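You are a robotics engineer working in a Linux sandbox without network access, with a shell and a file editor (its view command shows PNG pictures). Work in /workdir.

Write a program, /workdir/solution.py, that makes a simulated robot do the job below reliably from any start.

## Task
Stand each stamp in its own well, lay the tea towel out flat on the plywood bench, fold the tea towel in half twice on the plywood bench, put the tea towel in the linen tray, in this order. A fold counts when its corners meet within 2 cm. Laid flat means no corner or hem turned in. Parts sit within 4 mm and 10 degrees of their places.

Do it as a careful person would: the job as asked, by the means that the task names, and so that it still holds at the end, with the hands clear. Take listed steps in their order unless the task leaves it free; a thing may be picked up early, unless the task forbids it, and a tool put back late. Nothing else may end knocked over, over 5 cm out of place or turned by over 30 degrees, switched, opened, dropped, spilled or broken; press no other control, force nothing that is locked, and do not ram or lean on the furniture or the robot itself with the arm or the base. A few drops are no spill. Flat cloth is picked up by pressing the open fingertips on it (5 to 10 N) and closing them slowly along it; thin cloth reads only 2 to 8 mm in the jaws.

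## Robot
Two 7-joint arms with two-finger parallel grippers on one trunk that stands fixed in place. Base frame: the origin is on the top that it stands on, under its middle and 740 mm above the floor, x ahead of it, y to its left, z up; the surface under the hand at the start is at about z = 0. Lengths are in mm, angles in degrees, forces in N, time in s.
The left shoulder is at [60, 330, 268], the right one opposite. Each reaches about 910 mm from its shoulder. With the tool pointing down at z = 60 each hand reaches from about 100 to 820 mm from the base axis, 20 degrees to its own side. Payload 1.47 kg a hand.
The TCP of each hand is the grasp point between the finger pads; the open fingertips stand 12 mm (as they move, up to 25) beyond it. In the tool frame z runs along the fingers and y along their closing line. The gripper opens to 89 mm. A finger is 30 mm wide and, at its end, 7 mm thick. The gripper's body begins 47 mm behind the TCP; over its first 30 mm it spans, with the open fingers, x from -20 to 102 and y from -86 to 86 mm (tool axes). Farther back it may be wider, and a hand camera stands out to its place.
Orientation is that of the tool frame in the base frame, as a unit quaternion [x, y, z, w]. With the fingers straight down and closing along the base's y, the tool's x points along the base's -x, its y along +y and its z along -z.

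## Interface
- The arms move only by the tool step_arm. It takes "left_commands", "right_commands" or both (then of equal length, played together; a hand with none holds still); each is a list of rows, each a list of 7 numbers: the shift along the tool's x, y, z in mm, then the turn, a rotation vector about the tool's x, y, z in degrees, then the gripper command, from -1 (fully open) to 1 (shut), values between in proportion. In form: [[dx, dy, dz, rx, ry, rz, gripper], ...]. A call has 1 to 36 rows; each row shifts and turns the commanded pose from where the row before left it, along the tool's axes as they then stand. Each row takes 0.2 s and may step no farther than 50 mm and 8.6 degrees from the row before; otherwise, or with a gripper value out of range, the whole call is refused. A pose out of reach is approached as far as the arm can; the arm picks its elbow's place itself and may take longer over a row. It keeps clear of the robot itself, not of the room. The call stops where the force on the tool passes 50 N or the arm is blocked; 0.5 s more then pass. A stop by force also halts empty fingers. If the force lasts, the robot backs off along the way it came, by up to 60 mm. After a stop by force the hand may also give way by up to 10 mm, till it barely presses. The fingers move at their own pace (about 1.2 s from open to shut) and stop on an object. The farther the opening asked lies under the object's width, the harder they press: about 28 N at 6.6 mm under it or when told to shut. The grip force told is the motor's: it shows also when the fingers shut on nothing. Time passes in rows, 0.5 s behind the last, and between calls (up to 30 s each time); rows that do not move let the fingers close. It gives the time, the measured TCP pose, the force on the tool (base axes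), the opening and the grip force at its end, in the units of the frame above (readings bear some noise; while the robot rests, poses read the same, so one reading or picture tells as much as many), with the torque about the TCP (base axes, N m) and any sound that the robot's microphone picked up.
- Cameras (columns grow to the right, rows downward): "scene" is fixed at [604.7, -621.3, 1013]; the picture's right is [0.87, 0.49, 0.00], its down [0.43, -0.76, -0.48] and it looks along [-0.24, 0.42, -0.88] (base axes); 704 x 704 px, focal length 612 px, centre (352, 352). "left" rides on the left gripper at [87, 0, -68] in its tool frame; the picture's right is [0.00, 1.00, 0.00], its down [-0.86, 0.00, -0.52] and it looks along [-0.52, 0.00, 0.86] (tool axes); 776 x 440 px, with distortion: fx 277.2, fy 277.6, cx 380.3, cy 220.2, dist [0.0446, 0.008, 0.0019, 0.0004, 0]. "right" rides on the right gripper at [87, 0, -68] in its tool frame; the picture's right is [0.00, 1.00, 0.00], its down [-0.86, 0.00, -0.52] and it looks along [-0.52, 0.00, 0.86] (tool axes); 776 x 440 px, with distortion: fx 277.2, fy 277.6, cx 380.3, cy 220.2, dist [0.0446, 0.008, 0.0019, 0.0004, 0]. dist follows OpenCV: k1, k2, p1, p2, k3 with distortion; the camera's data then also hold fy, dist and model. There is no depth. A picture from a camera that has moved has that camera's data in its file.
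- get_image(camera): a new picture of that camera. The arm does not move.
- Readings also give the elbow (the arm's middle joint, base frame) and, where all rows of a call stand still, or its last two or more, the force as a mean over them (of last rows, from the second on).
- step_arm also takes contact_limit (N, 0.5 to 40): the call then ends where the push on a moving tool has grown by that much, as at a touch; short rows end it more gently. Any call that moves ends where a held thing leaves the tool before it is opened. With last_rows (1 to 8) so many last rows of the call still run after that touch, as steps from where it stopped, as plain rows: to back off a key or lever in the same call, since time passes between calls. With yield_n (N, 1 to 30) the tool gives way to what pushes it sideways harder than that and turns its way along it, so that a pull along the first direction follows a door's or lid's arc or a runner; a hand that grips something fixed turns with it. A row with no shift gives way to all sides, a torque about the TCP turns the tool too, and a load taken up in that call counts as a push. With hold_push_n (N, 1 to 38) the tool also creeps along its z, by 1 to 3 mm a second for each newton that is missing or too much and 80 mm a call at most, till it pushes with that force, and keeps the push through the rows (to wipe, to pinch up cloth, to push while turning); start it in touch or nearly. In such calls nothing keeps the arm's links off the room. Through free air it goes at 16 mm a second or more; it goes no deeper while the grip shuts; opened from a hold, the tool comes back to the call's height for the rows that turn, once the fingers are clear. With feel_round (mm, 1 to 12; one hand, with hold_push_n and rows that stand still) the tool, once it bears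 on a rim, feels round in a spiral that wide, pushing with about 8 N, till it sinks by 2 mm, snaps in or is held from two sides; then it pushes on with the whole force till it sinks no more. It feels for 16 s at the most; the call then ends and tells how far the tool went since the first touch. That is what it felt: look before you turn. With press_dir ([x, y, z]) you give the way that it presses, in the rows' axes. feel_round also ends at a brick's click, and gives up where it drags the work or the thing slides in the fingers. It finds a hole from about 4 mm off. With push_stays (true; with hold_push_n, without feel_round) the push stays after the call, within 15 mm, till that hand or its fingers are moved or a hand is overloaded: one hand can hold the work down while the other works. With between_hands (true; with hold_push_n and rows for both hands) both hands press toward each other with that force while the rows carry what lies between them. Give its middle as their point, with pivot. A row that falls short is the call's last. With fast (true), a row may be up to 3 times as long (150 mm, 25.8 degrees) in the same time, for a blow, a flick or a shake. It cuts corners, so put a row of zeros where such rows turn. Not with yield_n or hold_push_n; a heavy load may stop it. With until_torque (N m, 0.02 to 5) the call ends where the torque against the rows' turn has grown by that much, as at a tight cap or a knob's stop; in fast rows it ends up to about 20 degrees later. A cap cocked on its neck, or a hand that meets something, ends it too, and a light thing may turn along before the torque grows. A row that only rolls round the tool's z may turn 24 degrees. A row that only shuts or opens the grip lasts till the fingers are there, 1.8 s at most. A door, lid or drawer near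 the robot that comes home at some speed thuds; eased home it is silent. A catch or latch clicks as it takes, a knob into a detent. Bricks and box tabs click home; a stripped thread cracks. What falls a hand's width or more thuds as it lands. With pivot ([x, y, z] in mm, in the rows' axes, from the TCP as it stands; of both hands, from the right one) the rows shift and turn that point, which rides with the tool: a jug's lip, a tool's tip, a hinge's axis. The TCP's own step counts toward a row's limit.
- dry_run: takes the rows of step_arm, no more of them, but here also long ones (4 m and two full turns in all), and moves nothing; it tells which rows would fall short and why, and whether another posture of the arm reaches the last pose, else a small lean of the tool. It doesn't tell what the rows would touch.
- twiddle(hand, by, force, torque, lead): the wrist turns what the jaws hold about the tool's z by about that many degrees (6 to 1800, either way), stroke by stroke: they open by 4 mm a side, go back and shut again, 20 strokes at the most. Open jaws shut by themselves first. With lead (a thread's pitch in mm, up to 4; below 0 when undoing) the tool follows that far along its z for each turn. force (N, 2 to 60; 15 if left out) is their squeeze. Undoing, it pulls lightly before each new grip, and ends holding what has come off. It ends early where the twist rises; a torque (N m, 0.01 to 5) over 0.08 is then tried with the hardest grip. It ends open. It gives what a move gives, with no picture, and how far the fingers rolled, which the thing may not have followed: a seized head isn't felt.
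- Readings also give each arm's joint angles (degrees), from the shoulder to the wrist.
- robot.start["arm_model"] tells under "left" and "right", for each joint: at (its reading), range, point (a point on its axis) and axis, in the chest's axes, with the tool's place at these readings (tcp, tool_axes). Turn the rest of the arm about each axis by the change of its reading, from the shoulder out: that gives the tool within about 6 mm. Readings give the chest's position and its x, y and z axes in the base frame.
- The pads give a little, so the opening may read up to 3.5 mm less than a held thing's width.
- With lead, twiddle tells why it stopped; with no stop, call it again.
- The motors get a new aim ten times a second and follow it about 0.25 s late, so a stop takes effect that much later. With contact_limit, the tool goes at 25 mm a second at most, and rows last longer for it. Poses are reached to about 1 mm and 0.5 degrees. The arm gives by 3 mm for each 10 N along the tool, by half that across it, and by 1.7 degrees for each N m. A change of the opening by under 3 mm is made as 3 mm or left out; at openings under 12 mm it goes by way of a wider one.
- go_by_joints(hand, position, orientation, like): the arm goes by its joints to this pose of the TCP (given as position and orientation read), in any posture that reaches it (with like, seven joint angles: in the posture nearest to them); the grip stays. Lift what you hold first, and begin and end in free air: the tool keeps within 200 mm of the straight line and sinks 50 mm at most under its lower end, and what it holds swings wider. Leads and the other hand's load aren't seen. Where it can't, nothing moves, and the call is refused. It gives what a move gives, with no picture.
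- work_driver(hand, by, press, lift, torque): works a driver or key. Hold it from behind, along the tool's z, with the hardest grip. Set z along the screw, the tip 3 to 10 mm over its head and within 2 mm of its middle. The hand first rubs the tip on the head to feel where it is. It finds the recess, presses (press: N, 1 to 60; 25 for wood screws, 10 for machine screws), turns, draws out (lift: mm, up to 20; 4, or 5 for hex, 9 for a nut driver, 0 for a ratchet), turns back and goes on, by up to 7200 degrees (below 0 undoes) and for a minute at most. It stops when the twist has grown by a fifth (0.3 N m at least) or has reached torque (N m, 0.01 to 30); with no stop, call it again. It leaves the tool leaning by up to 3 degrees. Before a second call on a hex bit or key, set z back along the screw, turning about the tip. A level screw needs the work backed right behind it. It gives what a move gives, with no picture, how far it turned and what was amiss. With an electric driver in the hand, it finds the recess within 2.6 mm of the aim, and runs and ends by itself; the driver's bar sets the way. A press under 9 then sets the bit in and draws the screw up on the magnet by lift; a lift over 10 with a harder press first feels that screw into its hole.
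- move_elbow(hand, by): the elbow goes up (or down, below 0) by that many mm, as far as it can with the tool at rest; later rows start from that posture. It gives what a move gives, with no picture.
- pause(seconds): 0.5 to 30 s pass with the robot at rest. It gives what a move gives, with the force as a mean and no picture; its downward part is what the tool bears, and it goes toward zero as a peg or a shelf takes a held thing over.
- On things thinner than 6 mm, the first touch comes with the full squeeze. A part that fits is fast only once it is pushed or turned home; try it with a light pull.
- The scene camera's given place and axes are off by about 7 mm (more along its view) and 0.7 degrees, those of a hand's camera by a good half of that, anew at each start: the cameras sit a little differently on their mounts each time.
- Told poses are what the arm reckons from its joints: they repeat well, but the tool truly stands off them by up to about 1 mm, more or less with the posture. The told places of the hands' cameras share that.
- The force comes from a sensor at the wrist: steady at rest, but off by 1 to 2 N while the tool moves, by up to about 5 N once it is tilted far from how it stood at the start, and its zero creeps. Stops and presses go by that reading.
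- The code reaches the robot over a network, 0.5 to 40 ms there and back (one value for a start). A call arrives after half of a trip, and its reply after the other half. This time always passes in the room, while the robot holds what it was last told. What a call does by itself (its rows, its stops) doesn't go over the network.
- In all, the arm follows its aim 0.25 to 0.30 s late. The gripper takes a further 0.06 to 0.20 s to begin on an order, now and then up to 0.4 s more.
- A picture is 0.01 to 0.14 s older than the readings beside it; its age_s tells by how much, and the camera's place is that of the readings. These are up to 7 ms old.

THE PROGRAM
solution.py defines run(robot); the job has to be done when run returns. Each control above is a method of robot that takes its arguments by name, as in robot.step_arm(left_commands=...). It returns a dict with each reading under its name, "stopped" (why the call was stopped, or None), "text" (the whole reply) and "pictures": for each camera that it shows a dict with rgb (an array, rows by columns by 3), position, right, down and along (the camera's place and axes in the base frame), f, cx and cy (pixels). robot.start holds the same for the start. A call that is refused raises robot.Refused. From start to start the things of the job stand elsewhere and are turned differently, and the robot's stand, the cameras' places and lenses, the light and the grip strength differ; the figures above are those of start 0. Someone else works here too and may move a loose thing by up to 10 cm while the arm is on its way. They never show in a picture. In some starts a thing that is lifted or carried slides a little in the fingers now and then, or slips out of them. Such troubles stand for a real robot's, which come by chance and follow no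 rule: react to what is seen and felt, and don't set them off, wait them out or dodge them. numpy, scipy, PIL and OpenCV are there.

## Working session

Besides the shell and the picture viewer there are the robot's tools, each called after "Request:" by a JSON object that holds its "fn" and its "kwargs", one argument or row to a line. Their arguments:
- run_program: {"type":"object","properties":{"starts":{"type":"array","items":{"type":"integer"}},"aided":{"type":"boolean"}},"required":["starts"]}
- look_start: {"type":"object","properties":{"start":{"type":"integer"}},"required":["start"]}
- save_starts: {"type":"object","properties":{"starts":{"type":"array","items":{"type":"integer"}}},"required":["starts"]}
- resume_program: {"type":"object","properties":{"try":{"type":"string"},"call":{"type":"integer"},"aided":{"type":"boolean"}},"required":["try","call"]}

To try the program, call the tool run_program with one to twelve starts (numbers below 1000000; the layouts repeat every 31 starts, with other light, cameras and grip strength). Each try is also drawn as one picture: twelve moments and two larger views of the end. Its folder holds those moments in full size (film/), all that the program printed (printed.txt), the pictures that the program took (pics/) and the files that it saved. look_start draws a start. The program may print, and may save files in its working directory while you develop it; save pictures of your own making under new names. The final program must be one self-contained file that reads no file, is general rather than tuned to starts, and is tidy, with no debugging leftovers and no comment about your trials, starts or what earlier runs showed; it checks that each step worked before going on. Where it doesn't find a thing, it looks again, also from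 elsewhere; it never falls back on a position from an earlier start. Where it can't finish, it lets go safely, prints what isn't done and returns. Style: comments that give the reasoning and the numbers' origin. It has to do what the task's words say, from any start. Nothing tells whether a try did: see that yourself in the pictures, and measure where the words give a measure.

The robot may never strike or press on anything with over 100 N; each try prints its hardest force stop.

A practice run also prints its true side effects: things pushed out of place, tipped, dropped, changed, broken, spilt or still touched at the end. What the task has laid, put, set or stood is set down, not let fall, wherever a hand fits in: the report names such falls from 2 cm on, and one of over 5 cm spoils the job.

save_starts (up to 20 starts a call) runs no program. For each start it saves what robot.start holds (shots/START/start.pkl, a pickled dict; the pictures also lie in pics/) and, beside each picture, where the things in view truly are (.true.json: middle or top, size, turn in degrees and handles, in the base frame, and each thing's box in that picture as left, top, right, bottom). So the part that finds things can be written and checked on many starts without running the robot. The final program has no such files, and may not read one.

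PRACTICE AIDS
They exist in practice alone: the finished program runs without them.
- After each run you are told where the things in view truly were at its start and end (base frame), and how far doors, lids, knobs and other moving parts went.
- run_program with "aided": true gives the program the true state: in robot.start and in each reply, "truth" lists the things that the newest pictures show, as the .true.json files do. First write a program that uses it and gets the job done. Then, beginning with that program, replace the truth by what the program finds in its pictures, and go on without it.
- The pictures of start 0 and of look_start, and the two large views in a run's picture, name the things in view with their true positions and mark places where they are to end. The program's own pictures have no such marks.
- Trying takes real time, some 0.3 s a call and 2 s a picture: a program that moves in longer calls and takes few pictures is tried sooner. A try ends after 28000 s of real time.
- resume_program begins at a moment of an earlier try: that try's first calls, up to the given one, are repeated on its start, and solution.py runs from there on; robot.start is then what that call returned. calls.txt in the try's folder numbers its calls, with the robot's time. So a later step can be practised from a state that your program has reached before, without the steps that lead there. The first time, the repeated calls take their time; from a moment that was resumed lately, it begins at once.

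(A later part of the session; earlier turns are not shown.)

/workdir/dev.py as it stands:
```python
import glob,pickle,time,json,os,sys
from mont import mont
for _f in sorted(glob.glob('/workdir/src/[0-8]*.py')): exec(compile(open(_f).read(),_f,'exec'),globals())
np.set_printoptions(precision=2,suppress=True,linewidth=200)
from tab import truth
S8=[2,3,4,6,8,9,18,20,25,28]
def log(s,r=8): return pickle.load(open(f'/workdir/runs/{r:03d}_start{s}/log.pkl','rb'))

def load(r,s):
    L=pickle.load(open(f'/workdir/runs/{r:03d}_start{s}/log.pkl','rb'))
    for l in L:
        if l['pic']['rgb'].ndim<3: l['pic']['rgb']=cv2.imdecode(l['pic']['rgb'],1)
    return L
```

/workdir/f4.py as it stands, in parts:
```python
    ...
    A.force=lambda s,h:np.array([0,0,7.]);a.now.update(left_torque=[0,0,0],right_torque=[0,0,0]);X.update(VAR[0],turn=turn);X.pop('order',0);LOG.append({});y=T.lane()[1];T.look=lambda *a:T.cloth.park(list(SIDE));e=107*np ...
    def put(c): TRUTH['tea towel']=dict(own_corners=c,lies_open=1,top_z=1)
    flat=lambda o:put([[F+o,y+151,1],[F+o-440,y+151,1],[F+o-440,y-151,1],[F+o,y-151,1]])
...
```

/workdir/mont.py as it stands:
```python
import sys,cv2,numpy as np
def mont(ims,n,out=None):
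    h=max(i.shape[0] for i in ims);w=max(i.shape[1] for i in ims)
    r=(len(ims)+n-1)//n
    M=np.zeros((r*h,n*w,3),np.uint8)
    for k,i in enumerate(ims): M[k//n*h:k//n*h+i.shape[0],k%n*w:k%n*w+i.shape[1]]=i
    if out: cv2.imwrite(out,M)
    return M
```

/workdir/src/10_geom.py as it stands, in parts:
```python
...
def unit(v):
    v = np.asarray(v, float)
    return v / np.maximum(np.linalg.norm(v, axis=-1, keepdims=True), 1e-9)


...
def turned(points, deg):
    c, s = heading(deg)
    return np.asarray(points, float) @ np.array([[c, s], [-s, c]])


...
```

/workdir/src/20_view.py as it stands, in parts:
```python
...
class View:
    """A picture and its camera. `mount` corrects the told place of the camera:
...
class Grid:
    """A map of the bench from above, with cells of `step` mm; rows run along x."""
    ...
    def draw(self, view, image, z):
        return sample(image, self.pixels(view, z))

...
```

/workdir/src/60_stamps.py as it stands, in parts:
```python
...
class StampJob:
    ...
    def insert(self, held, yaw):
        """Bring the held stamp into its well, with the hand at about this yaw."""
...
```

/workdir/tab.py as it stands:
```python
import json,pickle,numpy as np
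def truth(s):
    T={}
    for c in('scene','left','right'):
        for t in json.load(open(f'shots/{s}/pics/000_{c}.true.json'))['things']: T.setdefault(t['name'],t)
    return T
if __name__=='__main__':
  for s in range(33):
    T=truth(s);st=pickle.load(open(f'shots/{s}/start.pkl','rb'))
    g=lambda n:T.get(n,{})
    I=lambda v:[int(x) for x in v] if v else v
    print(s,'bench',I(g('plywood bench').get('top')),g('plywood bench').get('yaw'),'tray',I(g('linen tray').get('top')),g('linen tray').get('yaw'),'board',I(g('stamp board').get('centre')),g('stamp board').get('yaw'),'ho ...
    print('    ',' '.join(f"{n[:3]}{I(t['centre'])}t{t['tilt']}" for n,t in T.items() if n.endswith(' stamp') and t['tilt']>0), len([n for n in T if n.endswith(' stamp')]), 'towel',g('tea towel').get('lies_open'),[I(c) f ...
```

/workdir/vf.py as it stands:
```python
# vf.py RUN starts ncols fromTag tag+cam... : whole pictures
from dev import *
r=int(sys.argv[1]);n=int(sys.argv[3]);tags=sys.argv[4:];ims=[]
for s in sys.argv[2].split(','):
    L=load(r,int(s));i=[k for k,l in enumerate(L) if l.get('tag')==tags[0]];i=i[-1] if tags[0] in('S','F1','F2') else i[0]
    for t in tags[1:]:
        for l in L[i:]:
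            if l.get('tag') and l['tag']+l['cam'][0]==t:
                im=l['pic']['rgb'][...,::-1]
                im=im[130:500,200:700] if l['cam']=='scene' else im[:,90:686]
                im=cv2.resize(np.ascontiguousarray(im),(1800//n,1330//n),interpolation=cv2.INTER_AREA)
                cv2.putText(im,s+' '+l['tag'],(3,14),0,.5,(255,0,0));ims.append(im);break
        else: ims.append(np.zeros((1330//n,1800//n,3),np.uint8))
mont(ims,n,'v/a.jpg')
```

View /workdir/v/a.jpg

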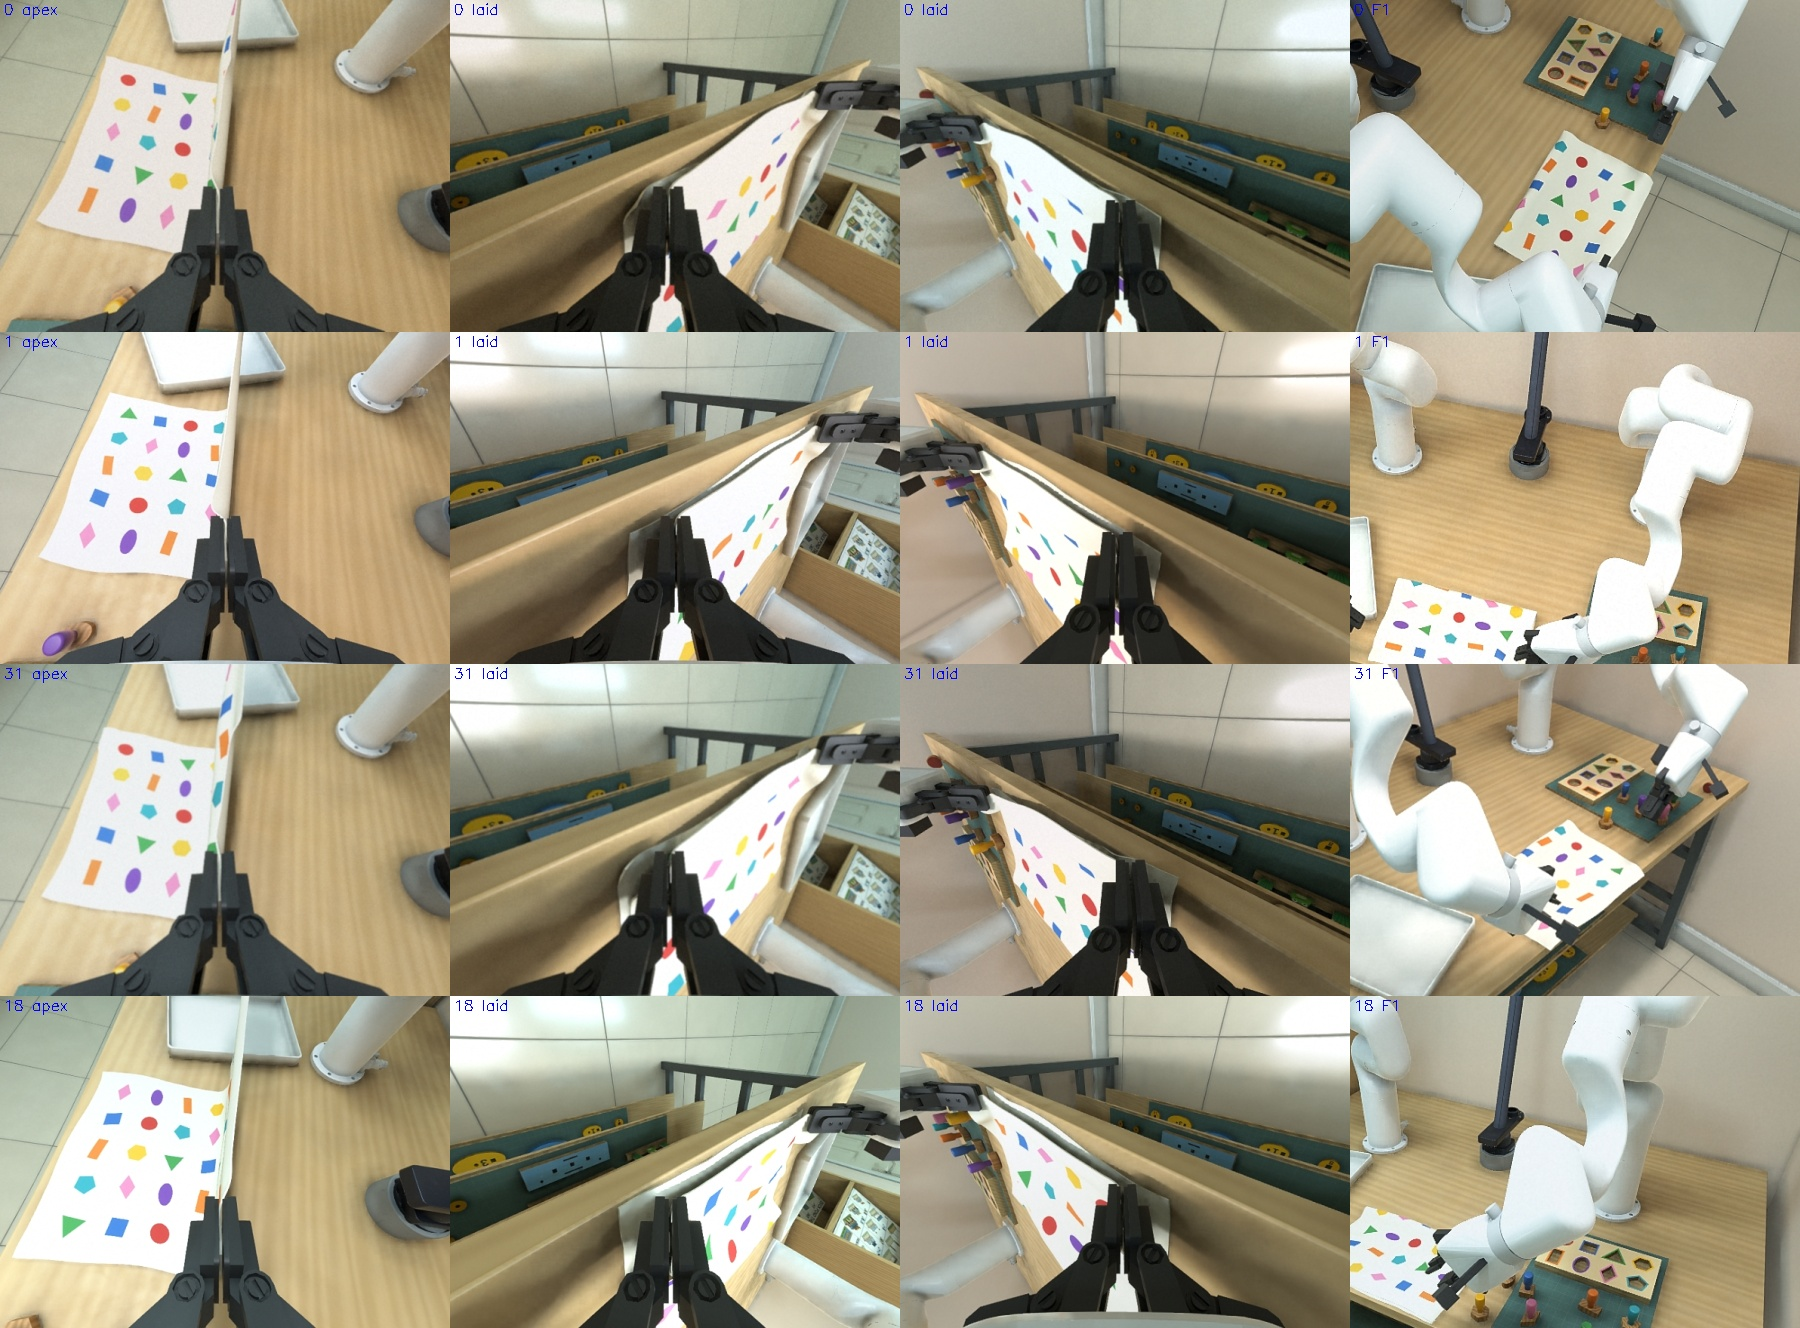

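```bash
cd /workdir && for s in 26 57 32 30; do echo == $s; grep -n "EXP\|TRUTH" runs/028_start$s/notes.txt | sed -n '/EXP F2 /,$p' | cut -c1-150 | grep -v "beside"; done; for s in 5 18 49; do echo == $s; grep -B5 "EXP trouble" runs/028_start$s/notes.txt | cut -c1-260; done; python vf.py 28 26,57,32,30 4 F2 besidel heldr laidl Tr
```

```text
== 26
210:EXP F2 [-276,-166,7] [10,-12,-6] [1,3,2] [0,0,-6] 17
217:EXP press -6.696629213483149 [-0.8  2.6  7.3]
226:  TRUTH F2 (0.27, 24.0, [[572, -140, 1], [559, -149, 6], [561, -150, 1], [558, -148, 3]])
227:EXP F2b [-46,-149,6] [13,9,-5] [-3,2,2] [2,-1,-5] 16
231:EXP press -5.99662921348315 [-1.3  1.4  5.8]
235:  TRUTH out (0.27, 24.0, [[636, -138, -4], [625, -141, 7], [626, -139, -1], [623, -138, 2]])
236:EXP outerr [[-1,-9],[1,-3],[0,0],[0,-1]]
249:  TRUTH held (0.27, 24.0, [[636, -139, 15], [625, -140, 22], [626, -136, 13], [622, -135, 13]])
250:EXP face l 12.0 []
251:EXP face r 6.9 [[8,2,-25],[-3,-3,-30],[-2,2,-22],[-6,1,-21]]
261:  TRUTH laid (0.25, 46.0, [[464, -489, 46], [452, -482, 35], [458, -482, 32], [455, -479, 30]])
263:  TRUTH laid (0.25, 46.0, [[464, -489, 46], [452, -482, 35], [458, -482, 32], [455, -479, 30]])
274:  TRUTH T (0.22, 51.0, [[504, -254, 1], [514, -293, 1], [482, -240, 1], [487, -260, 1]])
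275:EXP T [-90,-293,1] [-10,39,0] [5,-20,0] [-32,53,0] 61
== 57
257:EXP F2 [-270,-171,3] [-1,-5,-2] [3,-29,0] [10,15,-2] 29
266:EXP press -6.696629213483149 [-2.6  1.1  7.5]
275:  TRUTH F2 (0.28, 20.0, [[564, -147, 3], [569, -149, 1], [578, -134, 1], [550, -137, 1]])
276:EXP F2b [-39,-147,3] [5,-2,-2] [28,3,0] [-14,10,-2] 28
280:EXP press -6.396629213483152 [-2.3  0.7  7.2]
284:  TRUTH out (0.27, 21.0, [[625, -142, 3], [629, -145, 0], [631, -131, -17], [609, -134, 1]])
285:EXP outerr [[2,1],[1,-1],[0,-2],[0,-1]]
298:  TRUTH held (0.28, 22.0, [[625, -139, 19], [629, -140, 18], [637, -129, 10], [609, -133, 2]])
299:EXP face l 4.1 []
300:EXP face r 3.6 [[-3,-2,-25],[1,-1,-25],[9,-1,-12],[-19,8,-10]]
310:  TRUTH laid (0.29, 45.0, [[452, -481, 35], [453, -481, 34], [462, -472, 24], [220, -377, 33]])
312:  TRUTH laid (0.29, 45.0, [[452, -481, 35], [453, -481, 34], [462, -472, 24], [220, -377, 32]])
323:  TRUTH T (0.3, 44.0, [[458, -494, 12], [466, -491, 7], [469, -478, 5], [219, -377, 32]])
324:EXP T [-145,-494,12] [8,3,-5] [250,-101,-27] [-239,117,20] 
== 32
263:EXP F2 [-272,106,1] [4,-7,2] [0,14,-5] [2,-4,5] 17
270:EXP press -6.096629213483151 [ 0.3 -0.1  1.2]
279:  TRUTH F2 (0.28, 27.0, [[610, 70, 1], [603, 65, 3], [620, 67, 1], [606, 66, 6]])
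280:EXP F2b [-44,70,1] [-7,-5,2] [14,1,-5] [-4,-4,5] 17
284:EXP press -6.196629213483149 [-0.6  0.4  2.9]
288:  TRUTH out (0.28, 28.0, [[673, 66, -4], [667, 62, 2], [683, 63, -4], [671, 62, 6]])
289:EXP outerr [[0,-1],[1,0],[0,-1],[2,-1]]
302:  TRUTH held (0.28, 28.0, [[673, 60, 18], [666, 57, 16], [684, 58, 19], [671, 57, 18]])
303:EXP face l 3.7 [[-5,3,-22],[-12,3,-19],[6,5,-21],[-7,4,-20]]
304:EXP face r 7.6 []
314:  TRUTH laid (0.25, 36.0, [[504, -244, 33], [497, -250, 30], [514, -242, 32], [504, -248, 31]])
316:  TRUTH laid (0.25, 36.0, [[504, -244, 33], [497, -250, 30], [514, -242, 32], [504, -248, 31]])
327:  TRUTH T (0.26, 35.0, [[506, -230, 5], [500, -236, 7], [514, -230, 5], [502, -236, 11]])
328:EXP T [-148,-230,5] [-6,-6,2] [12,6,-6] [-4,-6,6] 15
== 30
311:EXP F2 [-284,-17,1] [2,22,0] [-7,-4,1] [1,6,7] 22
318:EXP press -6.096629213483151 [-0.5  0.3  2.4]
326:  TRUTH F2 (0.26, 24.0, [[608, -8, 2], [586, -7, 1], [592, -8, 7], [588, 0, 7]])
327:EXP F2b [-66,-7,1] [22,-1,1] [-4,8,0] [6,-1,6] 22
331:EXP press -5.896629213483152 [-0.3  0.   3.9]
335:  TRUTH out (0.26, 24.0, [[686, -28, -3], [664, -25, 0], [671, -27, 6], [668, -19, 7]])
336:EXP outerr [[-1,1],[-2,0],[-1,0],[-1,0]]
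347:  TRUTH held (0.26, 27.0, [[687, -35, 14], [664, -31, 15], [674, -34, 15], [668, -26, 20]])
348:EXP face l 4.3 [[10,3,-14],[-13,1,-18],[-3,3,-16],[-9,2,-25]]
349:EXP face r 7.3 []
357:  TRUTH laid (0.25, 39.0, [[526, -321, 29], [507, -324, 28], [517, -324, 29], [507, -320, 34]])
359:  TRUTH laid (0.25, 39.0, [[526, -321, 29], [508, -324, 28], [517, -324, 29], [507, -320, 34]])
369:  TRUTH T (0.23, 53.0, [[582, -387, 26], [582, -388, 5], [580, -387, 17], [580, -377, 13]])
370:EXP T [-70,-388,5] [0,1,21] [0,10,-4] [-2,1,12] 21
== 5
     t 462.4 #211 l[407.5, -34.8, 23.0, -180.2, 4.5, -3.1] w79.7 F[0.3, 0.2, -0.3] E[223, 130, 416] 
     t 464.1 #212 l[407.4, -34.6, 58.0, -180.2, 4.8, -3.3] w79.7 F[0.2, 0.5, -0.4] E[211, 134, 431] 
     t 465.0 #213 l[407.0, -33.9, 57.8, -180.2, 6.0, -4.1] w79.7 F[0.2, 0.6, -0.5] E[211, 134, 431] 
     short time: 465.0 left_position: [407.0, -33.9, 57.8] left_orientation: [0.998, 0.0, 0.052, -0.036] left_force: [0.2, 0.6, -0.5] left_torque: [-0.06, 0.01, -0.03] left_gripper_width: 79.7 left_gripper_force
     t 466.0 #214 l[406.4, -33.3, 67.2, -180.2, 5.8, -4.1] w79.7 F[0.2, 0.3, -0.5] E[209, 136, 435] 
EXP trouble T the left arm fell short
== 18
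     t 344.9 #153 l[405.8, -39.6, 53.4, -186.0, 0.3, 0.1] w80.0 F[-0.3, 0.1, 0.4] E[139, 44, 285] 
     elbow left -137 [139.0, 44.0, 285.0] [139.9, 44.1, 284.8] [-0.4  0.3 -2.   0.2 -0.1 -0.1  0. ] 345.8
     t 346.8 #155 l[405.3, -37.3, 101.5, -185.8, 0.2, 0.1] w80.0 F[-0.1, -0.2, 0.5] E[142, 46, 310] 
     short time: 346.8 left_position: [405.3, -37.3, 101.5] left_orientation: [0.999, -0.051, 0.002, 0.001] left_force: [-0.1, -0.2, 0.5] left_torque: [0.02, -0.03, 0.01] left_gripper_width: 80.0 left_gripper_fo
     t 347.8 #156 l[405.1, -37.6, 114.0, -186.9, -0.1, 0.4] w80.0 F[-0.2, 0.1, 0.6] E[144, 49, 320] 
EXP trouble T the left arm fell short
== 49
     t 436.6 #194 l[403.5, -33.1, 54.3, -184.3, 0.1, 0.0] w80.0 F[0.0, 0.0, -0.1] E[138, 42, 269] 
     elbow left -140 [138.0, 42.9, 269.9] [138.0, 42.9, 269.9] [ 0.8  0.5 -1.3  0.3  0.   0.1  0. ] 437.4
     t 438.4 #196 l[404.0, -30.7, 93.3, -184.0, 0.1, 0.3] w80.0 F[0.1, -0.1, 0.0] E[137, 45, 303] 
     short time: 438.4 left_position: [404.0, -30.7, 93.3] left_orientation: [0.999, -0.035, 0.001, 0.003] left_force: [0.1, -0.1, 0.0] left_torque: [0.05, 0.03, -0.01] left_gripper_width: 80.0 left_gripper_forc
     t 439.4 #197 l[402.6, -31.9, 104.2, -184.5, 0.1, 0.5] w80.0 F[-0.1, 0.0, -0.1] E[137, 45, 309] 
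EXP trouble T the left arm fell short
```

View /workdir/v/a.jpg

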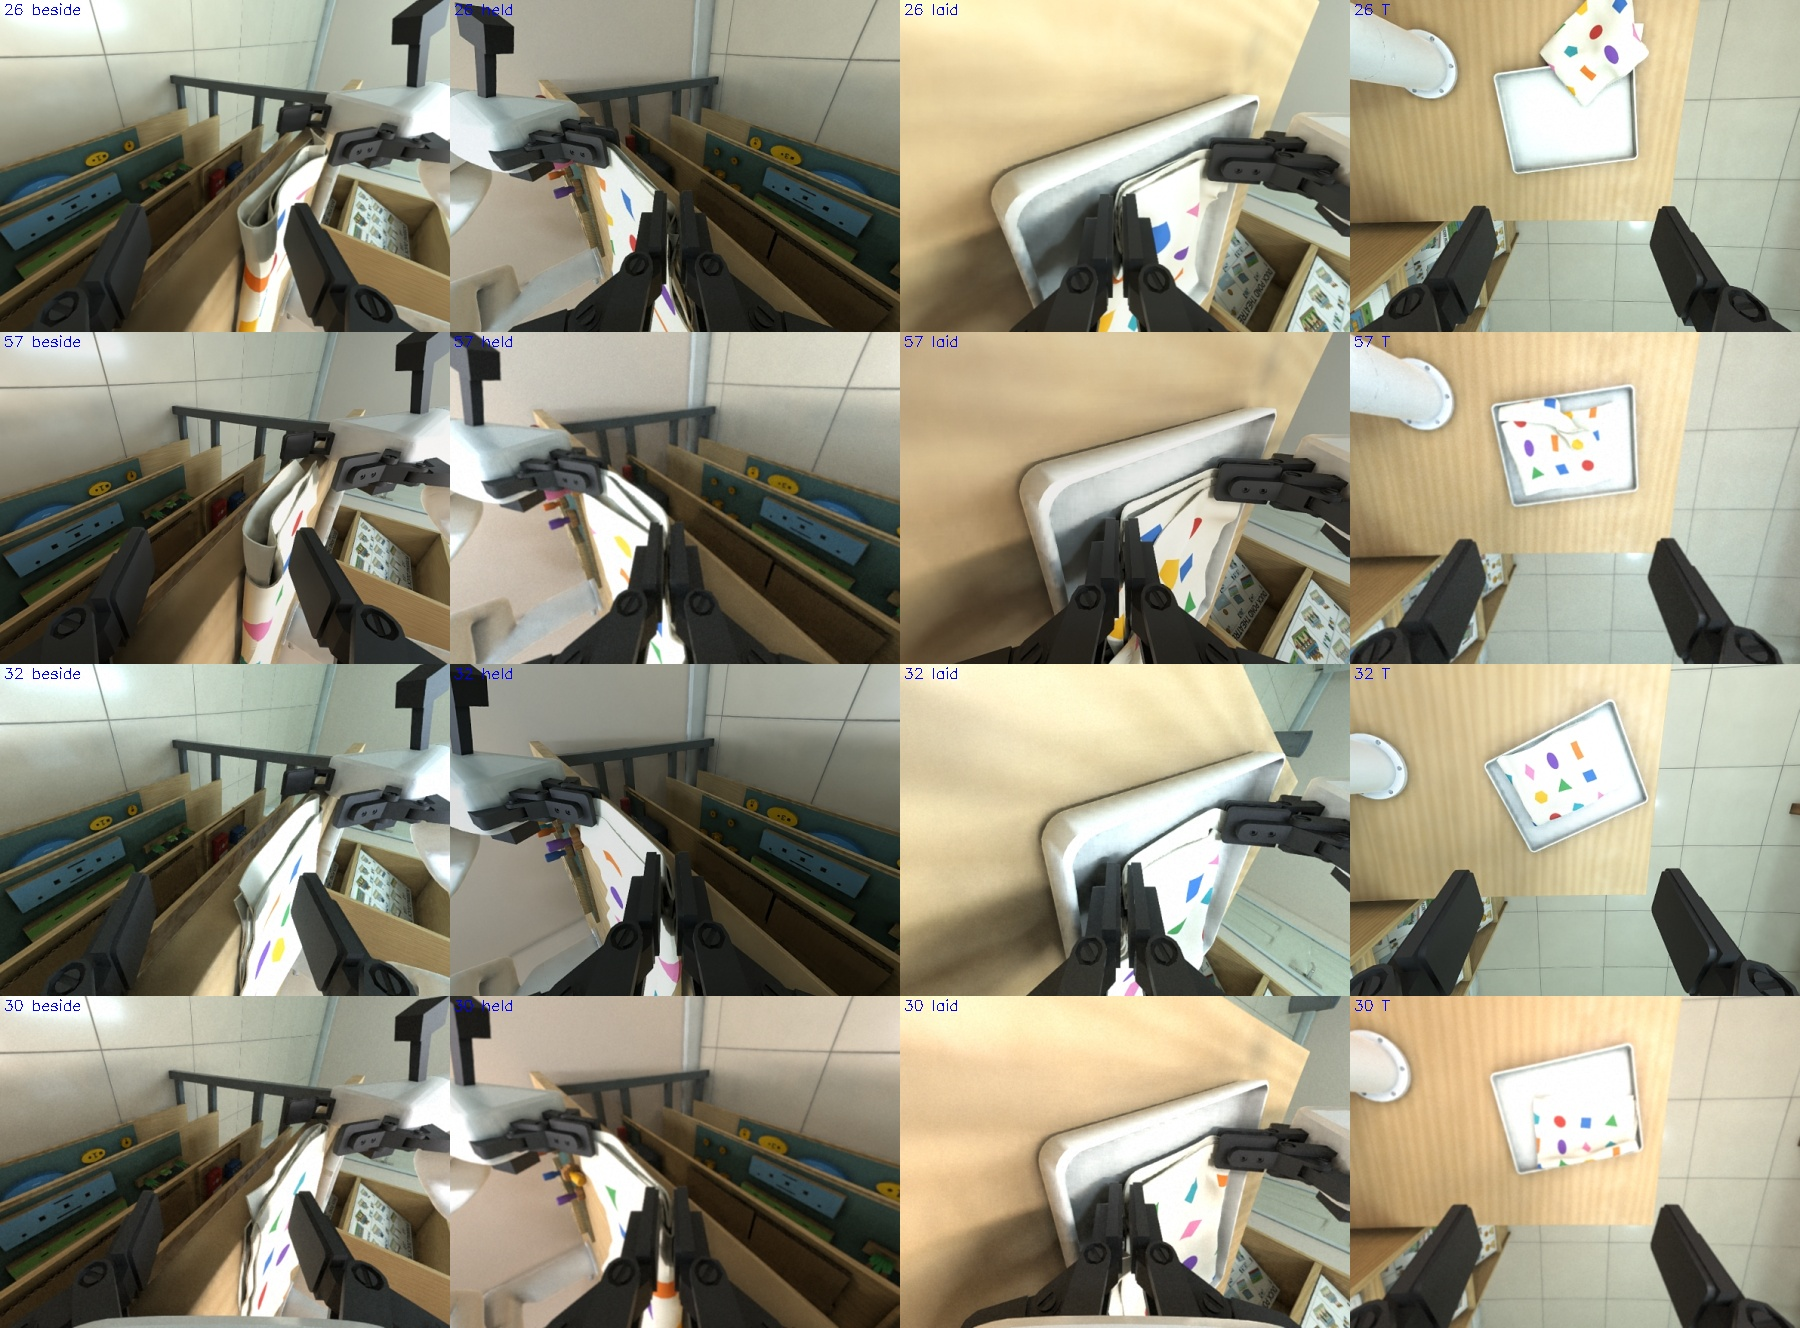

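```bash
cd /workdir && cat dev.py && cat > vt.py <<'E'
# vt.py RUN starts tag [half] [ncols]: zoomed top views round the towel with true corners
from dev import *
r=int(sys.argv[1]);ims=[];tag=sys.argv[3];H=int(sys.argv[4]) if len(sys.argv)>4 else 190;n=int(sys.argv[5]) if len(sys.argv)>5 else 4
for s in sys.argv[2].split(','):
    for l in load(r,int(s)):
        if l.get('tag')==tag and l['cam']!='scene' and 'top' in l:
            t=l['truth']['tea towel'];m=np.array(t['centre'][:2]);G=Grid(m-H,m+H,2*H/(1800//n))
            v=View(l['pic'],l.get('mount',np.zeros(6)));im=np.ascontiguousarray(np.uint8(G.draw(v,v.rgb,4.))[::-1,::-1,::-1])
            for c in t['own_corners']:
                p=(np.array(c[:2])-G.low)/G.step;cv2.circle(im,(int(im.shape[1]-1-p[1]),int(im.shape[0]-1-p[0])),2,(0,0,255),-1)
            cv2.putText(im,s,(3,14),0,.5,(255,0,0));ims.append(im)
mont(ims,n,'v/a.jpg')
E
python vt.py 28 0,1,5,18,22,26,30,31,32,36,49,57 F1
```

```text
import glob,pickle,time,json,os,sys
from mont import mont
for _f in sorted(glob.glob('/workdir/src/[0-8]*.py')): exec(compile(open(_f).read(),_f,'exec'),globals())
np.set_printoptions(precision=2,suppress=True,linewidth=200)
from tab import truth
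S8=[2,3,4,6,8,9,18,20,25,28]
def log(s,r=8): return pickle.load(open(f'/workdir/runs/{r:03d}_start{s}/log.pkl','rb'))

def load(r,s):
    L=pickle.load(open(f'/workdir/runs/{r:03d}_start{s}/log.pkl','rb'))
    for l in L:
        if l['pic']['rgb'].ndim<3: l['pic']['rgb']=cv2.imdecode(l['pic']['rgb'],1)
    return L
```

View /workdir/v/a.jpg

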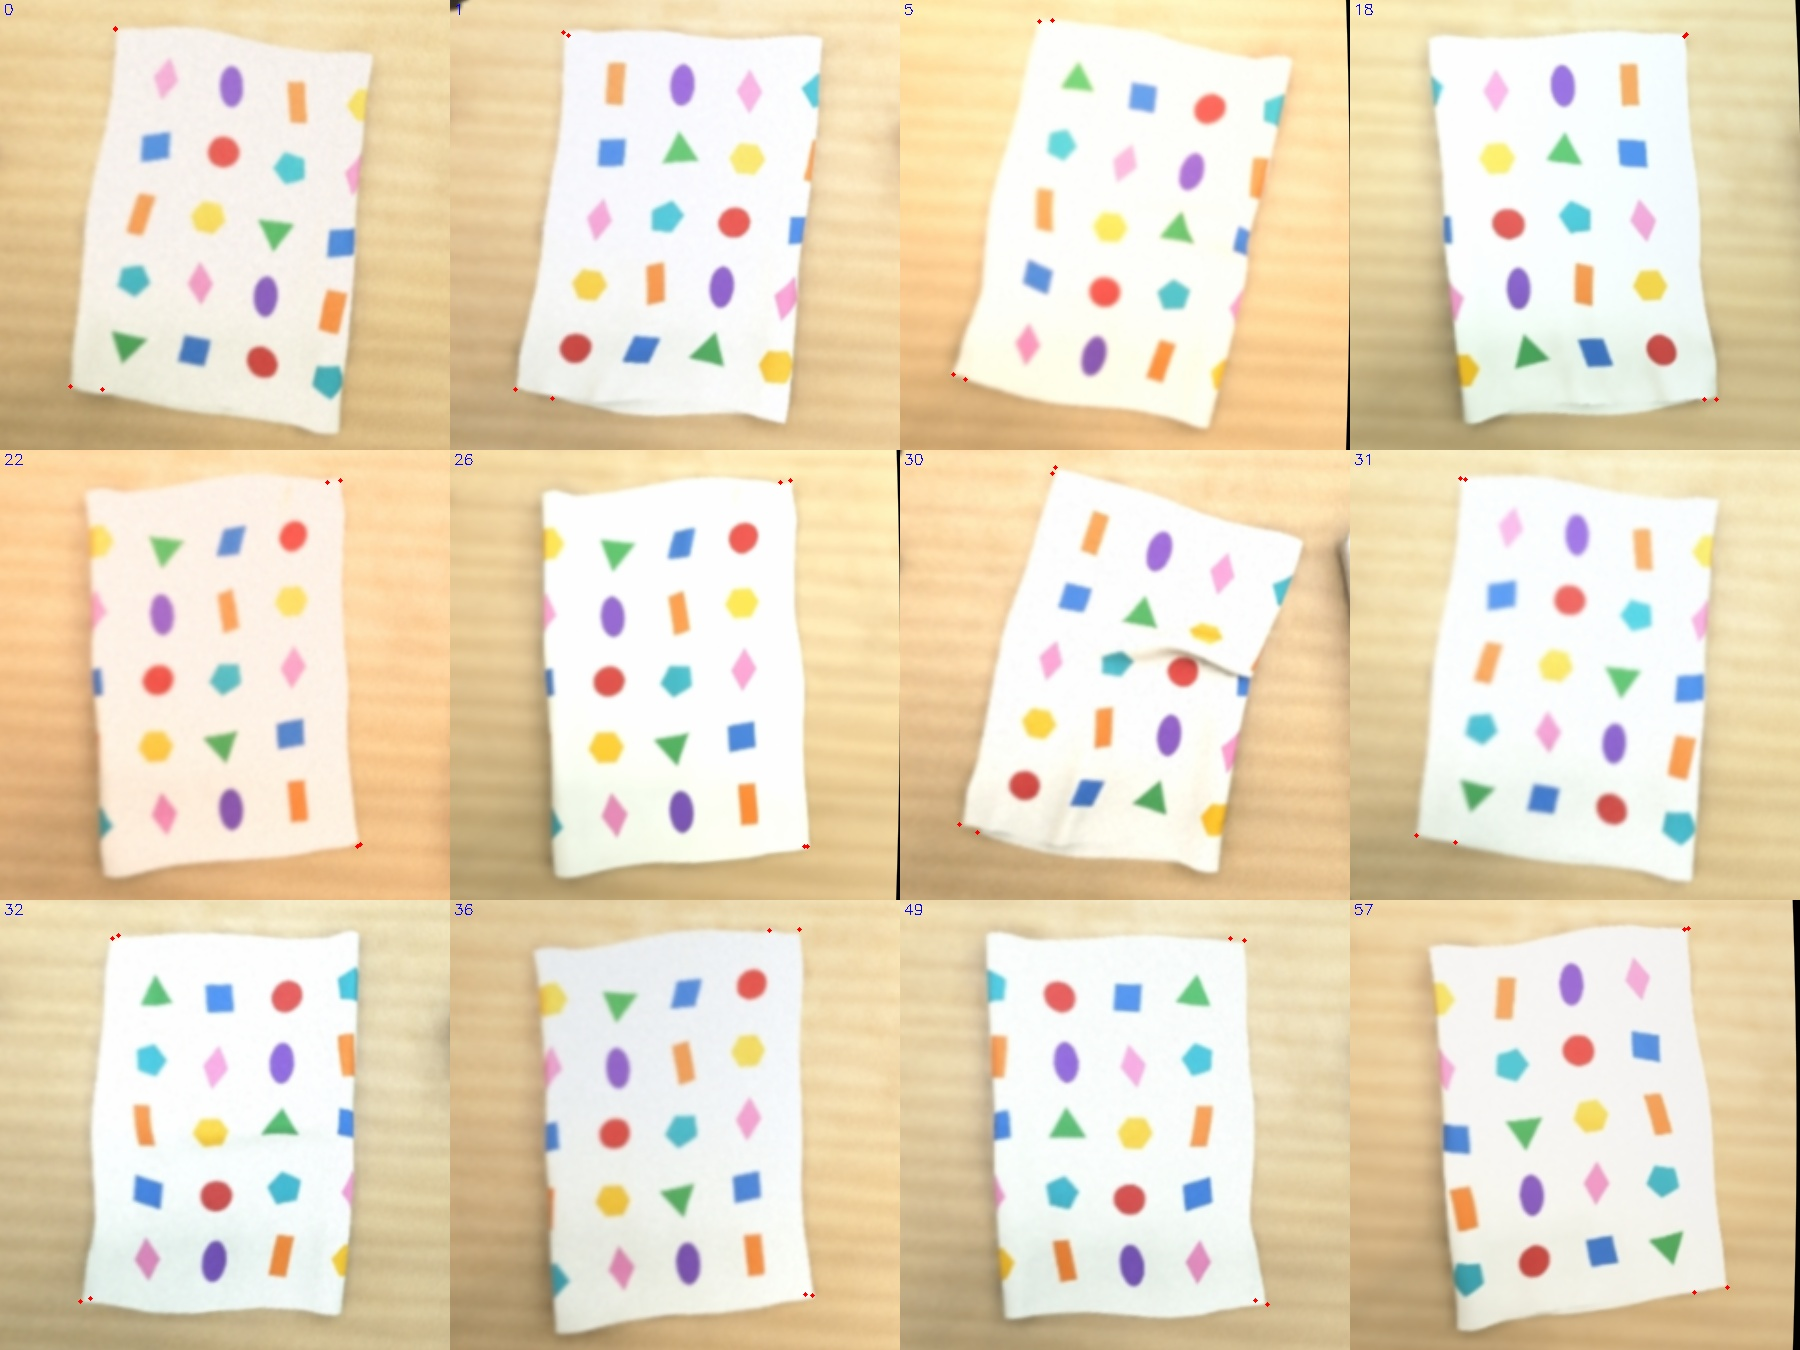

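```bash
cd /workdir && python - <<'E'
from dev import *
for r,SS in ((28,[0,1,5,18,22,26,30,31,32,36,49,57]),):
  for s in SS:
    L=load(r,s);i=[k for k,l in enumerate(L) if l.get('tag')=='F1'][0]
    C=lambda k:np.array(L[k]['truth']['tea towel']['own_corners'])
    ap=[k for k,l in enumerate(L[:i]) if l.get('tag')=='apex'][-1];b2=any(l.get('tag')=='back2' for l in L[:i])
    a=C(ap);hi=np.argsort(-a[:,2])[:2];hi=hi[np.argsort(-a[hi,1])];lo=np.argsort(a[:,2])[:2];lo=lo[np.argsort(-a[lo,1])]
    f=[k for k,l in enumerate(L) if l.get('tag')=='F1'][1];e=C(f);v=unit(e[lo[0]]-e[lo[1]])[:2];u=turned(v,-90)
    print(s,'held',hi,'b2',b2,'lo-hi',(a[lo]-a[hi]).astype(int).tolist(),'laid',(C(i-1)[lo]-a[lo])[:,0].astype(int),'err',((e[hi]-e[lo])[:,:2]@u).round(),((e[hi]-e[lo])[:,:2]@v).round(),'cen',np.round(np.array(L[ap]['truth']['tea towel']['centre'])-a[lo].mean(0),1))
E
python - <<'E'
import sys;sys.path.insert(0,'/workdir')
from dev import *
print(load(28,0)[20]['truth']['tea towel'])
E
sed -n '/def park/,/^def share_out/p' src/80_fold.py; cat src/20_view.py
```

```text
0 held [2 1] b2 True lo-hi [[210, -13, -208], [219, -20, -208]] laid [ 1 10] err [27.  0.] [-2. -1.] cen [-163.5   12.    49.5]
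1 held [0 3] b2 True lo-hi [[213, -10, -219], [214, -23, -214]] laid [-1  7] err [31.  4.] [-6. -3.] cen [-162.     7.5   53. ]
5 held [1 2] b2 True lo-hi [[216, 25, -205], [213, 12, -214]] laid [16 -2] err [-11.  10.] [1. 4.] cen [-166.5  -10.5   51. ]
18 held [3 0] b2 True lo-hi [[215, 20, -214], [213, 12, -218]] laid [11 -2] err [-2. 10.] [-2. -0.] cen [-164.5   -4.5   53. ]
22 held [0 3] b2 True lo-hi [[213, -18, -216], [216, -28, -215]] laid [-2  8] err [11. -2.] [-0. -2.] cen [-164.5    7.    53. ]
26 held [0 3] b2 True lo-hi [[206, -1, -217], [220, -11, -212]] laid [-2 11] err [ 8. -3.] [0. 0.] cen [-164.5   -1.5   51.5]
30 held [0 3] b2 True lo-hi [[206, 1, -215], [220, -9, -213]] laid [-1  9] err [16. -1.] [-4. -5.] cen [-164.5   -4.    52. ]
31 held [2 1] b2 True lo-hi [[204, -3, -208], [224, -11, -213]] laid [0 5] err [33.  4.] [-5. -1.] cen [-163.     3.5   51.5]
32 held [1 2] b2 True lo-hi [[217, 26, -215], [211, 13, -215]] laid [15 -1] err [-8.  5.] [-4.  3.] cen [-167.5  -10.5   55. ]
36 held [0 3] b2 True lo-hi [[209, -5, -218], [220, -12, -213]] laid [2 3] err [25.  6.] [-1. -2.] cen [-163.5    0.    53. ]
49 held [2 1] b2 True lo-hi [[211, -10, -214], [217, -22, -212]] laid [-2 17] err [ 12. -10.] [-3.  4.] cen [-165.5   11.5   54.5]
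57 held [1 2] b2 True lo-hi [[223, 9, -212], [206, 1, -216]] laid [4 2] err [ 4. 28.] [1. 3.] cen [-165.5   -3.5   54.5]
{'name': 'tea towel', 'centre': [416.0, -44.0, 2.0], 'corners': [[633.0, -207.0, 18.0], [626.0, 96.0, 12.0], [239.0, 117.0, 16.0], [242.0, -199.0, 8.0]], 'top_z': 23.0, 'own_corners': [[633.0, -207.0, 18.0], [272.0, -184.0, 19.0], [267.0, 116.0, 11.0], [626.0, 96.0, 12.0]], 'lies_open': 0.91}
    def park(self, hands):
        """Out of the way; one after the other where one stands ahead of the other."""
        ways = {hand: self.way_up(hand, self.arms.pose(hand)) + [PARKED[hand]] for hand in hands
                if np.abs(self.arms.pose(hand) - PARKED[hand]).max() > 10}
        if len(ways) > 1 and self.tips()[0, 1] - self.tips()[1, 1] > 180:
            return self.arms.go(ways)
        for hand in sorted(ways, key=lambda one: -ways[one][0][0]):
            self.arms.go({hand: ways[hand]})

    def press(self, grips):
        """Set the open fingertips on the cloth, and press with 7 N."""
        self.park([hand for hand in SHOULDER if hand not in grips or len(grips) > 1])
        for hand in sorted(grips, key=lambda one: grips[one][0]):
            self.arms.go({hand: self.way_up(hand, grips[hand])[::-1]})
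        self.arms.move({hand: [changed(grip, up=2)] for hand, grip in grips.items()}, 6.0, contact_limit=5)
        self.arms.step({hand: [self.arms.pose(hand)] * 3 for hand in grips}, hold_push_n=7)
        self.yaws = {hand: grip[3] for hand, grip in grips.items()}
        self.bar = bearing(grips[LEFT] - grips[RIGHT]) if len(grips) > 1 else 0.0

    def check_hold(self, least):
        snap(self.arms, "pinched", list(self.yaws)[0])  #DBG
        say("w", *[self.arms.width(hand) for hand in self.yaws])  #DBG
        if min(self.arms.width(hand) for hand in self.yaws) < least:
            raise Trouble("the fingers didn't get hold of the tea towel")

    def take_ridges(self, points, yaws):
        """Gather 45 mm of cloth into a ridge; that works anywhere on the towel."""
        self.press({hand: tip_pose(hand, at_height(points[hand], 0.0), yaws[hand], 45, level=True) for hand in points})
        self.arms.grip({hand: 0.0 for hand in points}, hold_push_n=7)
        self.check_hold(1.0)

    def take_edges(self, points, outward, yaws, layers):
        """Take the cloth by its very edge at these points, so that no flap is left to turn in. The inner
        finger stays where it pins the cloth, and the outer one, leaning down to the bench, sweeps the
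        edge up against it."""
        bite, scoop = X["bite"][layers], X["scoop"][layers]
        opening = bite + HEM_GAP
        self.press({hand: tip_pose(hand, at_height(points[hand] + outward * (HEM_GAP - opening / 2), 0.0),
                                   yaws[hand], opening, scoop * outward, level=True) for hand in points})
        openings = [*np.linspace(opening, 0, int(opening / 4) + 1)[1:], 0, 0]
        self.arms.step({hand: [changed(self.arms.pose(hand), opening=left) - [*outward * (opening - left) / 2, 0, 0, 0, 0, 0]
                               for left in openings] for hand in points}, hold_push_n=7)
        self.check_hold(1.0)
        return bite

    def tips(self):
        return np.array([self.arms.tip(hand)[:2] for hand in (LEFT, RIGHT)])

    def lead(self, stations, step=20.0, **options):
        """Lead two held points through stations: both places, their height and, if wanted, the hands' leans.
        The hands turn with the line between them. If one loses its hold, the other still lays its part down."""
        paths = {LEFT: [], RIGHT: []}
        for places, z, *leans in stations:
            turn = nearest(bearing(places[0] - places[1]) - self.bar, 0)
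            self.bar += turn
            for i, hand in enumerate(paths):
                self.yaws[hand] += turn
                paths[hand].append(tip_pose(hand, at_height(places[i], z), self.yaws[hand], 0.0,
                                            leans[0][i] if leans else np.zeros(2)))
        if not options:
            for hand in paths:
                self.arms.raise_elbow(hand)
        ended = self.arms.move(paths, step, **options)
        if ended and not options:
            raise Trouble(ended)

    def let_go(self, outward):
        """Open a little, brush the edge that was held outward, and draw the fingers off."""
        hands = list(self.yaws)
        snap(self.arms, "laid", hands[0])  #DBG
        self.arms.grip({hand: 26.0 for hand in hands})
        paths = {}
        for hand in hands:
            aside = self.arms.pose(hand) + [*X["sweep"] * outward, 0, 0, 0, 0, 0]
            paths[hand] = [aside, changed(aside, back=40)]
        self.arms.move(paths, 10.0)
        snap(self.arms, "open", hands[0])  #DBG
        self.yaws = {}

    def give_up_hold(self, place):
        """After a mishap: draw what is still held down onto the bench at a place, open, and rise."""
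        hands = list(self.yaws)
        tips = np.array([self.arms.tip(hand) for hand in hands])
        if any(self.arms.width(hand) > 1 for hand in hands) and tips[:, 2].max() > 55:
            ends = at_height(tips[:, :2] - tips[:, :2].mean(0) + place, 25.0)
            self.arms.move({hand: [tip_pose(hand, tip + (end - tip) * share + [0, 0, up], self.arms.pose(hand)[3], 0.0)
                                   for share, up in ((0.5, 40), (1, 0))] for hand, tip, end in zip(hands, tips, ends)}, 20.0)
        if hands:
            self.arms.grip({hand: 40.0 for hand in hands})
            self.arms.move({hand: [changed(self.arms.pose(hand), back=40)] for hand in hands}, 15.0)
        self.yaws = {}


def share_out(pair, end):


# ---------------------------------------------------------------- pictures

# The handles, the wells' rims and the towel's print share eight colours, in this order.
RED, BLUE, GREEN, YELLOW, ORANGE, PURPLE, PINK, TEAL = range(8)
PAINTS = [(225, 85, 75), (75, 115, 195), (90, 165, 85), (240, 200, 60),
          (245, 165, 85), (165, 115, 205), (245, 165, 200), (95, 195, 195)]
# Where each lies in hue (degrees) and saturation, from deep shade to glare. Wood borders on
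# orange and yellow, and the board on teal, so these three begin at a higher saturation.
GAMUTS = [[(-2, .33), (12, .40), (15, 1), (-12, 1), (-12, .58), (-1, .54)],
          [(201, .25), (238, .2), (238, 1), (201, 1)],
          [(78, .28), (140, .22), (147, .4), (147, 1), (78, 1)],
          [(33, .72), (45, .52), (56, .38), (68, .36), (68, 1), (32, 1)],
          [(16, .5), (25, .56), (32, .68), (32, 1), (16, 1)],
          [(246, .15), (292, .14), (316, .38), (300, 1), (246, 1)],
          [(294, .07), (338, .08), (358, .36), (358, .54), (334, .6), (302, .2)],
          [(152, .36), (197, .37), (197, 1), (152, 1)]]


def gamut_table(corners):
    """A gamut with soft borders, to be looked up by saturation (per cent) and hue."""
    table = np.zeros((101, 3 * 360), np.float32)
    cv2.fillPoly(table, [np.int32(np.multiply(corners, [1, 100]) + [360, 0])], 1.0)
    return cv2.GaussianBlur(table, (0, 0), 1.8).reshape(101, 3, 360).sum(1)


GAMUT_TABLES = [gamut_table(corners) for corners in GAMUTS]


def sample(image, pixels):
    """Bilinear look-up at an array of (column, row); zero outside the picture."""
    flat = np.asarray(pixels, np.float32).reshape(-1, 2)
    count = len(flat)
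    rows = np.zeros((count // 1024 + 1, 1024, 2), np.float32)  # remap takes no long rows
    rows.reshape(-1, 2)[:count] = flat
    values = cv2.remap(image, rows, None, cv2.INTER_LINEAR)
    values = values.reshape(-1, *image.shape[2:])[:count]
    return values.reshape(*np.shape(pixels)[:-1], *image.shape[2:])


def ramp(value, low, high):
    return np.clip((value - low) / (high - low), 0, 1)


class View:
    """A picture and its camera. `mount` corrects the told place of the camera:
    a shift (mm) and a turn (degrees), both in the camera's own axes."""

    def __init__(self, picture, mount=np.zeros(6)):
        self.rgb = cv2.GaussianBlur(np.asarray(picture["rgb"], np.float32), (0, 0), 0.8)
        u, _, vt = np.linalg.svd(np.array([picture[k] for k in ("right", "down", "along")], float))
        self.told = np.array(picture["position"], float), u @ vt
        self.focal = np.array([picture["f"], picture.get("fy", picture["f"])], float)
        self.centre = np.array([picture["cx"], picture["cy"]], float)
        self.dist = np.array(picture.get("dist", np.zeros(5)), float)
        self.hsv = cv2.cvtColor(self.rgb / 255, cv2.COLOR_RGB2HSV)
        self.maps = {}
        self.covers = []  # outlines (pixels) of things that are known to stand in the way
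        self.remount(mount)

    def remount(self, mount):
        position, axes = self.told
        self.position = position + mount[:3] @ axes
        self.axes = spin(mount[3:]).T @ axes

    def project(self, points):
        q = (np.asarray(points, float) - self.position) @ self.axes.T
        x, y = (q[..., i] / np.maximum(q[..., 2], 1.0) for i in (0, 1))
        k1, k2, p1, p2, k3 = self.dist
        r = np.minimum(x * x + y * y, 9.0)
        radial = 1 + r * (k1 + r * (k2 + r * k3))
        return np.stack([x * radial + 2 * p1 * x * y + p2 * (r + 2 * x * x),
                         y * radial + 2 * p2 * x * y + p1 * (r + 2 * y * y)], -1) * self.focal + self.centre

    def rays(self, pixels):
        """Directions in the base frame in which these pixels look."""
        lens = np.array([[self.focal[0], 0, self.centre[0]], [0, self.focal[1], self.centre[1]], [0, 0, 1]])
        flat = cv2.undistortPoints(np.reshape(pixels, (-1, 1, 2)).astype(float), lens, self.dist)
        return unit(at_height(flat.reshape(np.shape(pixels)), 1.0) @ self.axes)

    def scale(self, point):
        """Pixels per mm at a point."""
        return self.focal[0] / max((point - self.position) @ self.axes[2], 20.0)

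    def sees(self, points, margin=3):
        pixels = self.project(points)
        return ((pixels >= margin) & (pixels < np.array(self.rgb.shape[1::-1]) - margin)).all(-1)

    def cover(self, points):
        pixels = self.project(points)
        self.covers.append(pixels[hull_of(pixels)])

    def shows(self, points, margin=3):
        """Which points are in the picture with nothing known in front of them."""
        shown, pixels = self.sees(points, margin), self.project(points)
        for polygon in self.covers:
            shown = shown & ~within(pixels, polygon, margin)
        return shown

    def colour(self, k):
        """How surely each pixel has colour k, from 0 to 1."""
        if k not in self.maps:
            hue, saturation, value = cv2.split(self.hsv)
            inside = GAMUT_TABLES[k][np.int32(saturation * 100 + 0.5), np.int32(hue + 0.5) % 360]
            self.maps[k] = np.float32(inside * ramp(value, 0.18, 0.28))  # black has no hue to trust
        return self.maps[k]

    def across(self, points, directions):
        """Pixels of points on edges, and the edges' normals in the picture."""
        pixels = self.project(points)
        along = unit(self.project(points + 0.5 * directions) - pixels)
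        return pixels, np.stack([along[..., 1], -along[..., 0]], -1)

    def contrast(self, pixels, normals):
        """Change of colour over two pixels across an edge, relative to the brightness there."""
        a, b = sample(self.rgb, pixels + normals), sample(self.rgb, pixels - normals)
        return np.linalg.norm(a - b, axis=-1) / (np.linalg.norm(a + b, axis=-1) / 2 + 60)

    def snap(self, points, directions, reach, width=0.0):
        """The picture's edges within `reach` pixels of a model's: pixels, normals, weights.
        With a `width` (mm, on level ground) it finds the middle of painted lines instead."""
        pixels, normals = self.across(points, directions)
        steps = np.linspace(-reach, reach, 2 * int(2 * reach) + 1)
        line = pixels[:, None] + steps[:, None] * normals[:, None]
        strength = self.contrast(line, normals[:, None])
        if width:
            border = self.project(points + width / 2 * np.cross(directions, [0, 0, 1])) - pixels
            border = ((border * normals).sum(-1, keepdims=True) * normals)[:, None]
            strength = np.sqrt(self.contrast(line + border, normals[:, None])
                               * self.contrast(line - border, normals[:, None]))
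        peak = np.zeros_like(strength, bool)
        peak[:, 1:-1] = (strength[:, 1:-1] >= strength[:, :-2]) & (strength[:, 1:-1] > strength[:, 2:])
        best = (np.sqrt(strength) * peak * np.exp(-(steps / reach) ** 2)).argmax(1)
        each, inner = np.arange(len(best)), np.clip(best, 1, len(steps) - 2)
        before, top, after = (strength[each, inner + i] for i in (-1, 0, 1))
        fine = np.clip(0.5 * (after - before) / np.maximum(2 * top - before - after, 1e-6), -1, 1)
        offset = steps[inner] + fine * (steps[1] - steps[0])
        weight = peak[each, best] * ramp(top, 0.02, 0.12) * self.shows(points)
        weight = weight / (1 + (2 * offset / reach) ** 2)
        return pixels + offset[:, None] * normals, normals, np.sqrt(weight)

    def misfit(self, points, found):
        pixels, normals, weights = found
        return ((self.project(points) - pixels) * normals).sum(-1) * weights


class Grid:
    """A map of the bench from above, with cells of `step` mm; rows run along x."""

    def __init__(self, low, high, step):
        self.low, self.step = np.array(low, float), step
        self.xy = np.stack(np.meshgrid(np.arange(low[0], high[0], step),
                                       np.arange(low[1], high[1], step), indexing="ij"), -1)

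    def pixels(self, view, z):
        return view.project(at_height(self.xy, z)).astype(np.float32)

    def draw(self, view, image, z):
        return sample(image, self.pixels(view, z))

    def read(self, image, points):
        return sample(image, ((np.asarray(points)[..., :2] - self.low) / self.step)[..., ::-1])

    def peak(self, image):
        return self.xy[np.unravel_index(image.argmax(), image.shape)]
```

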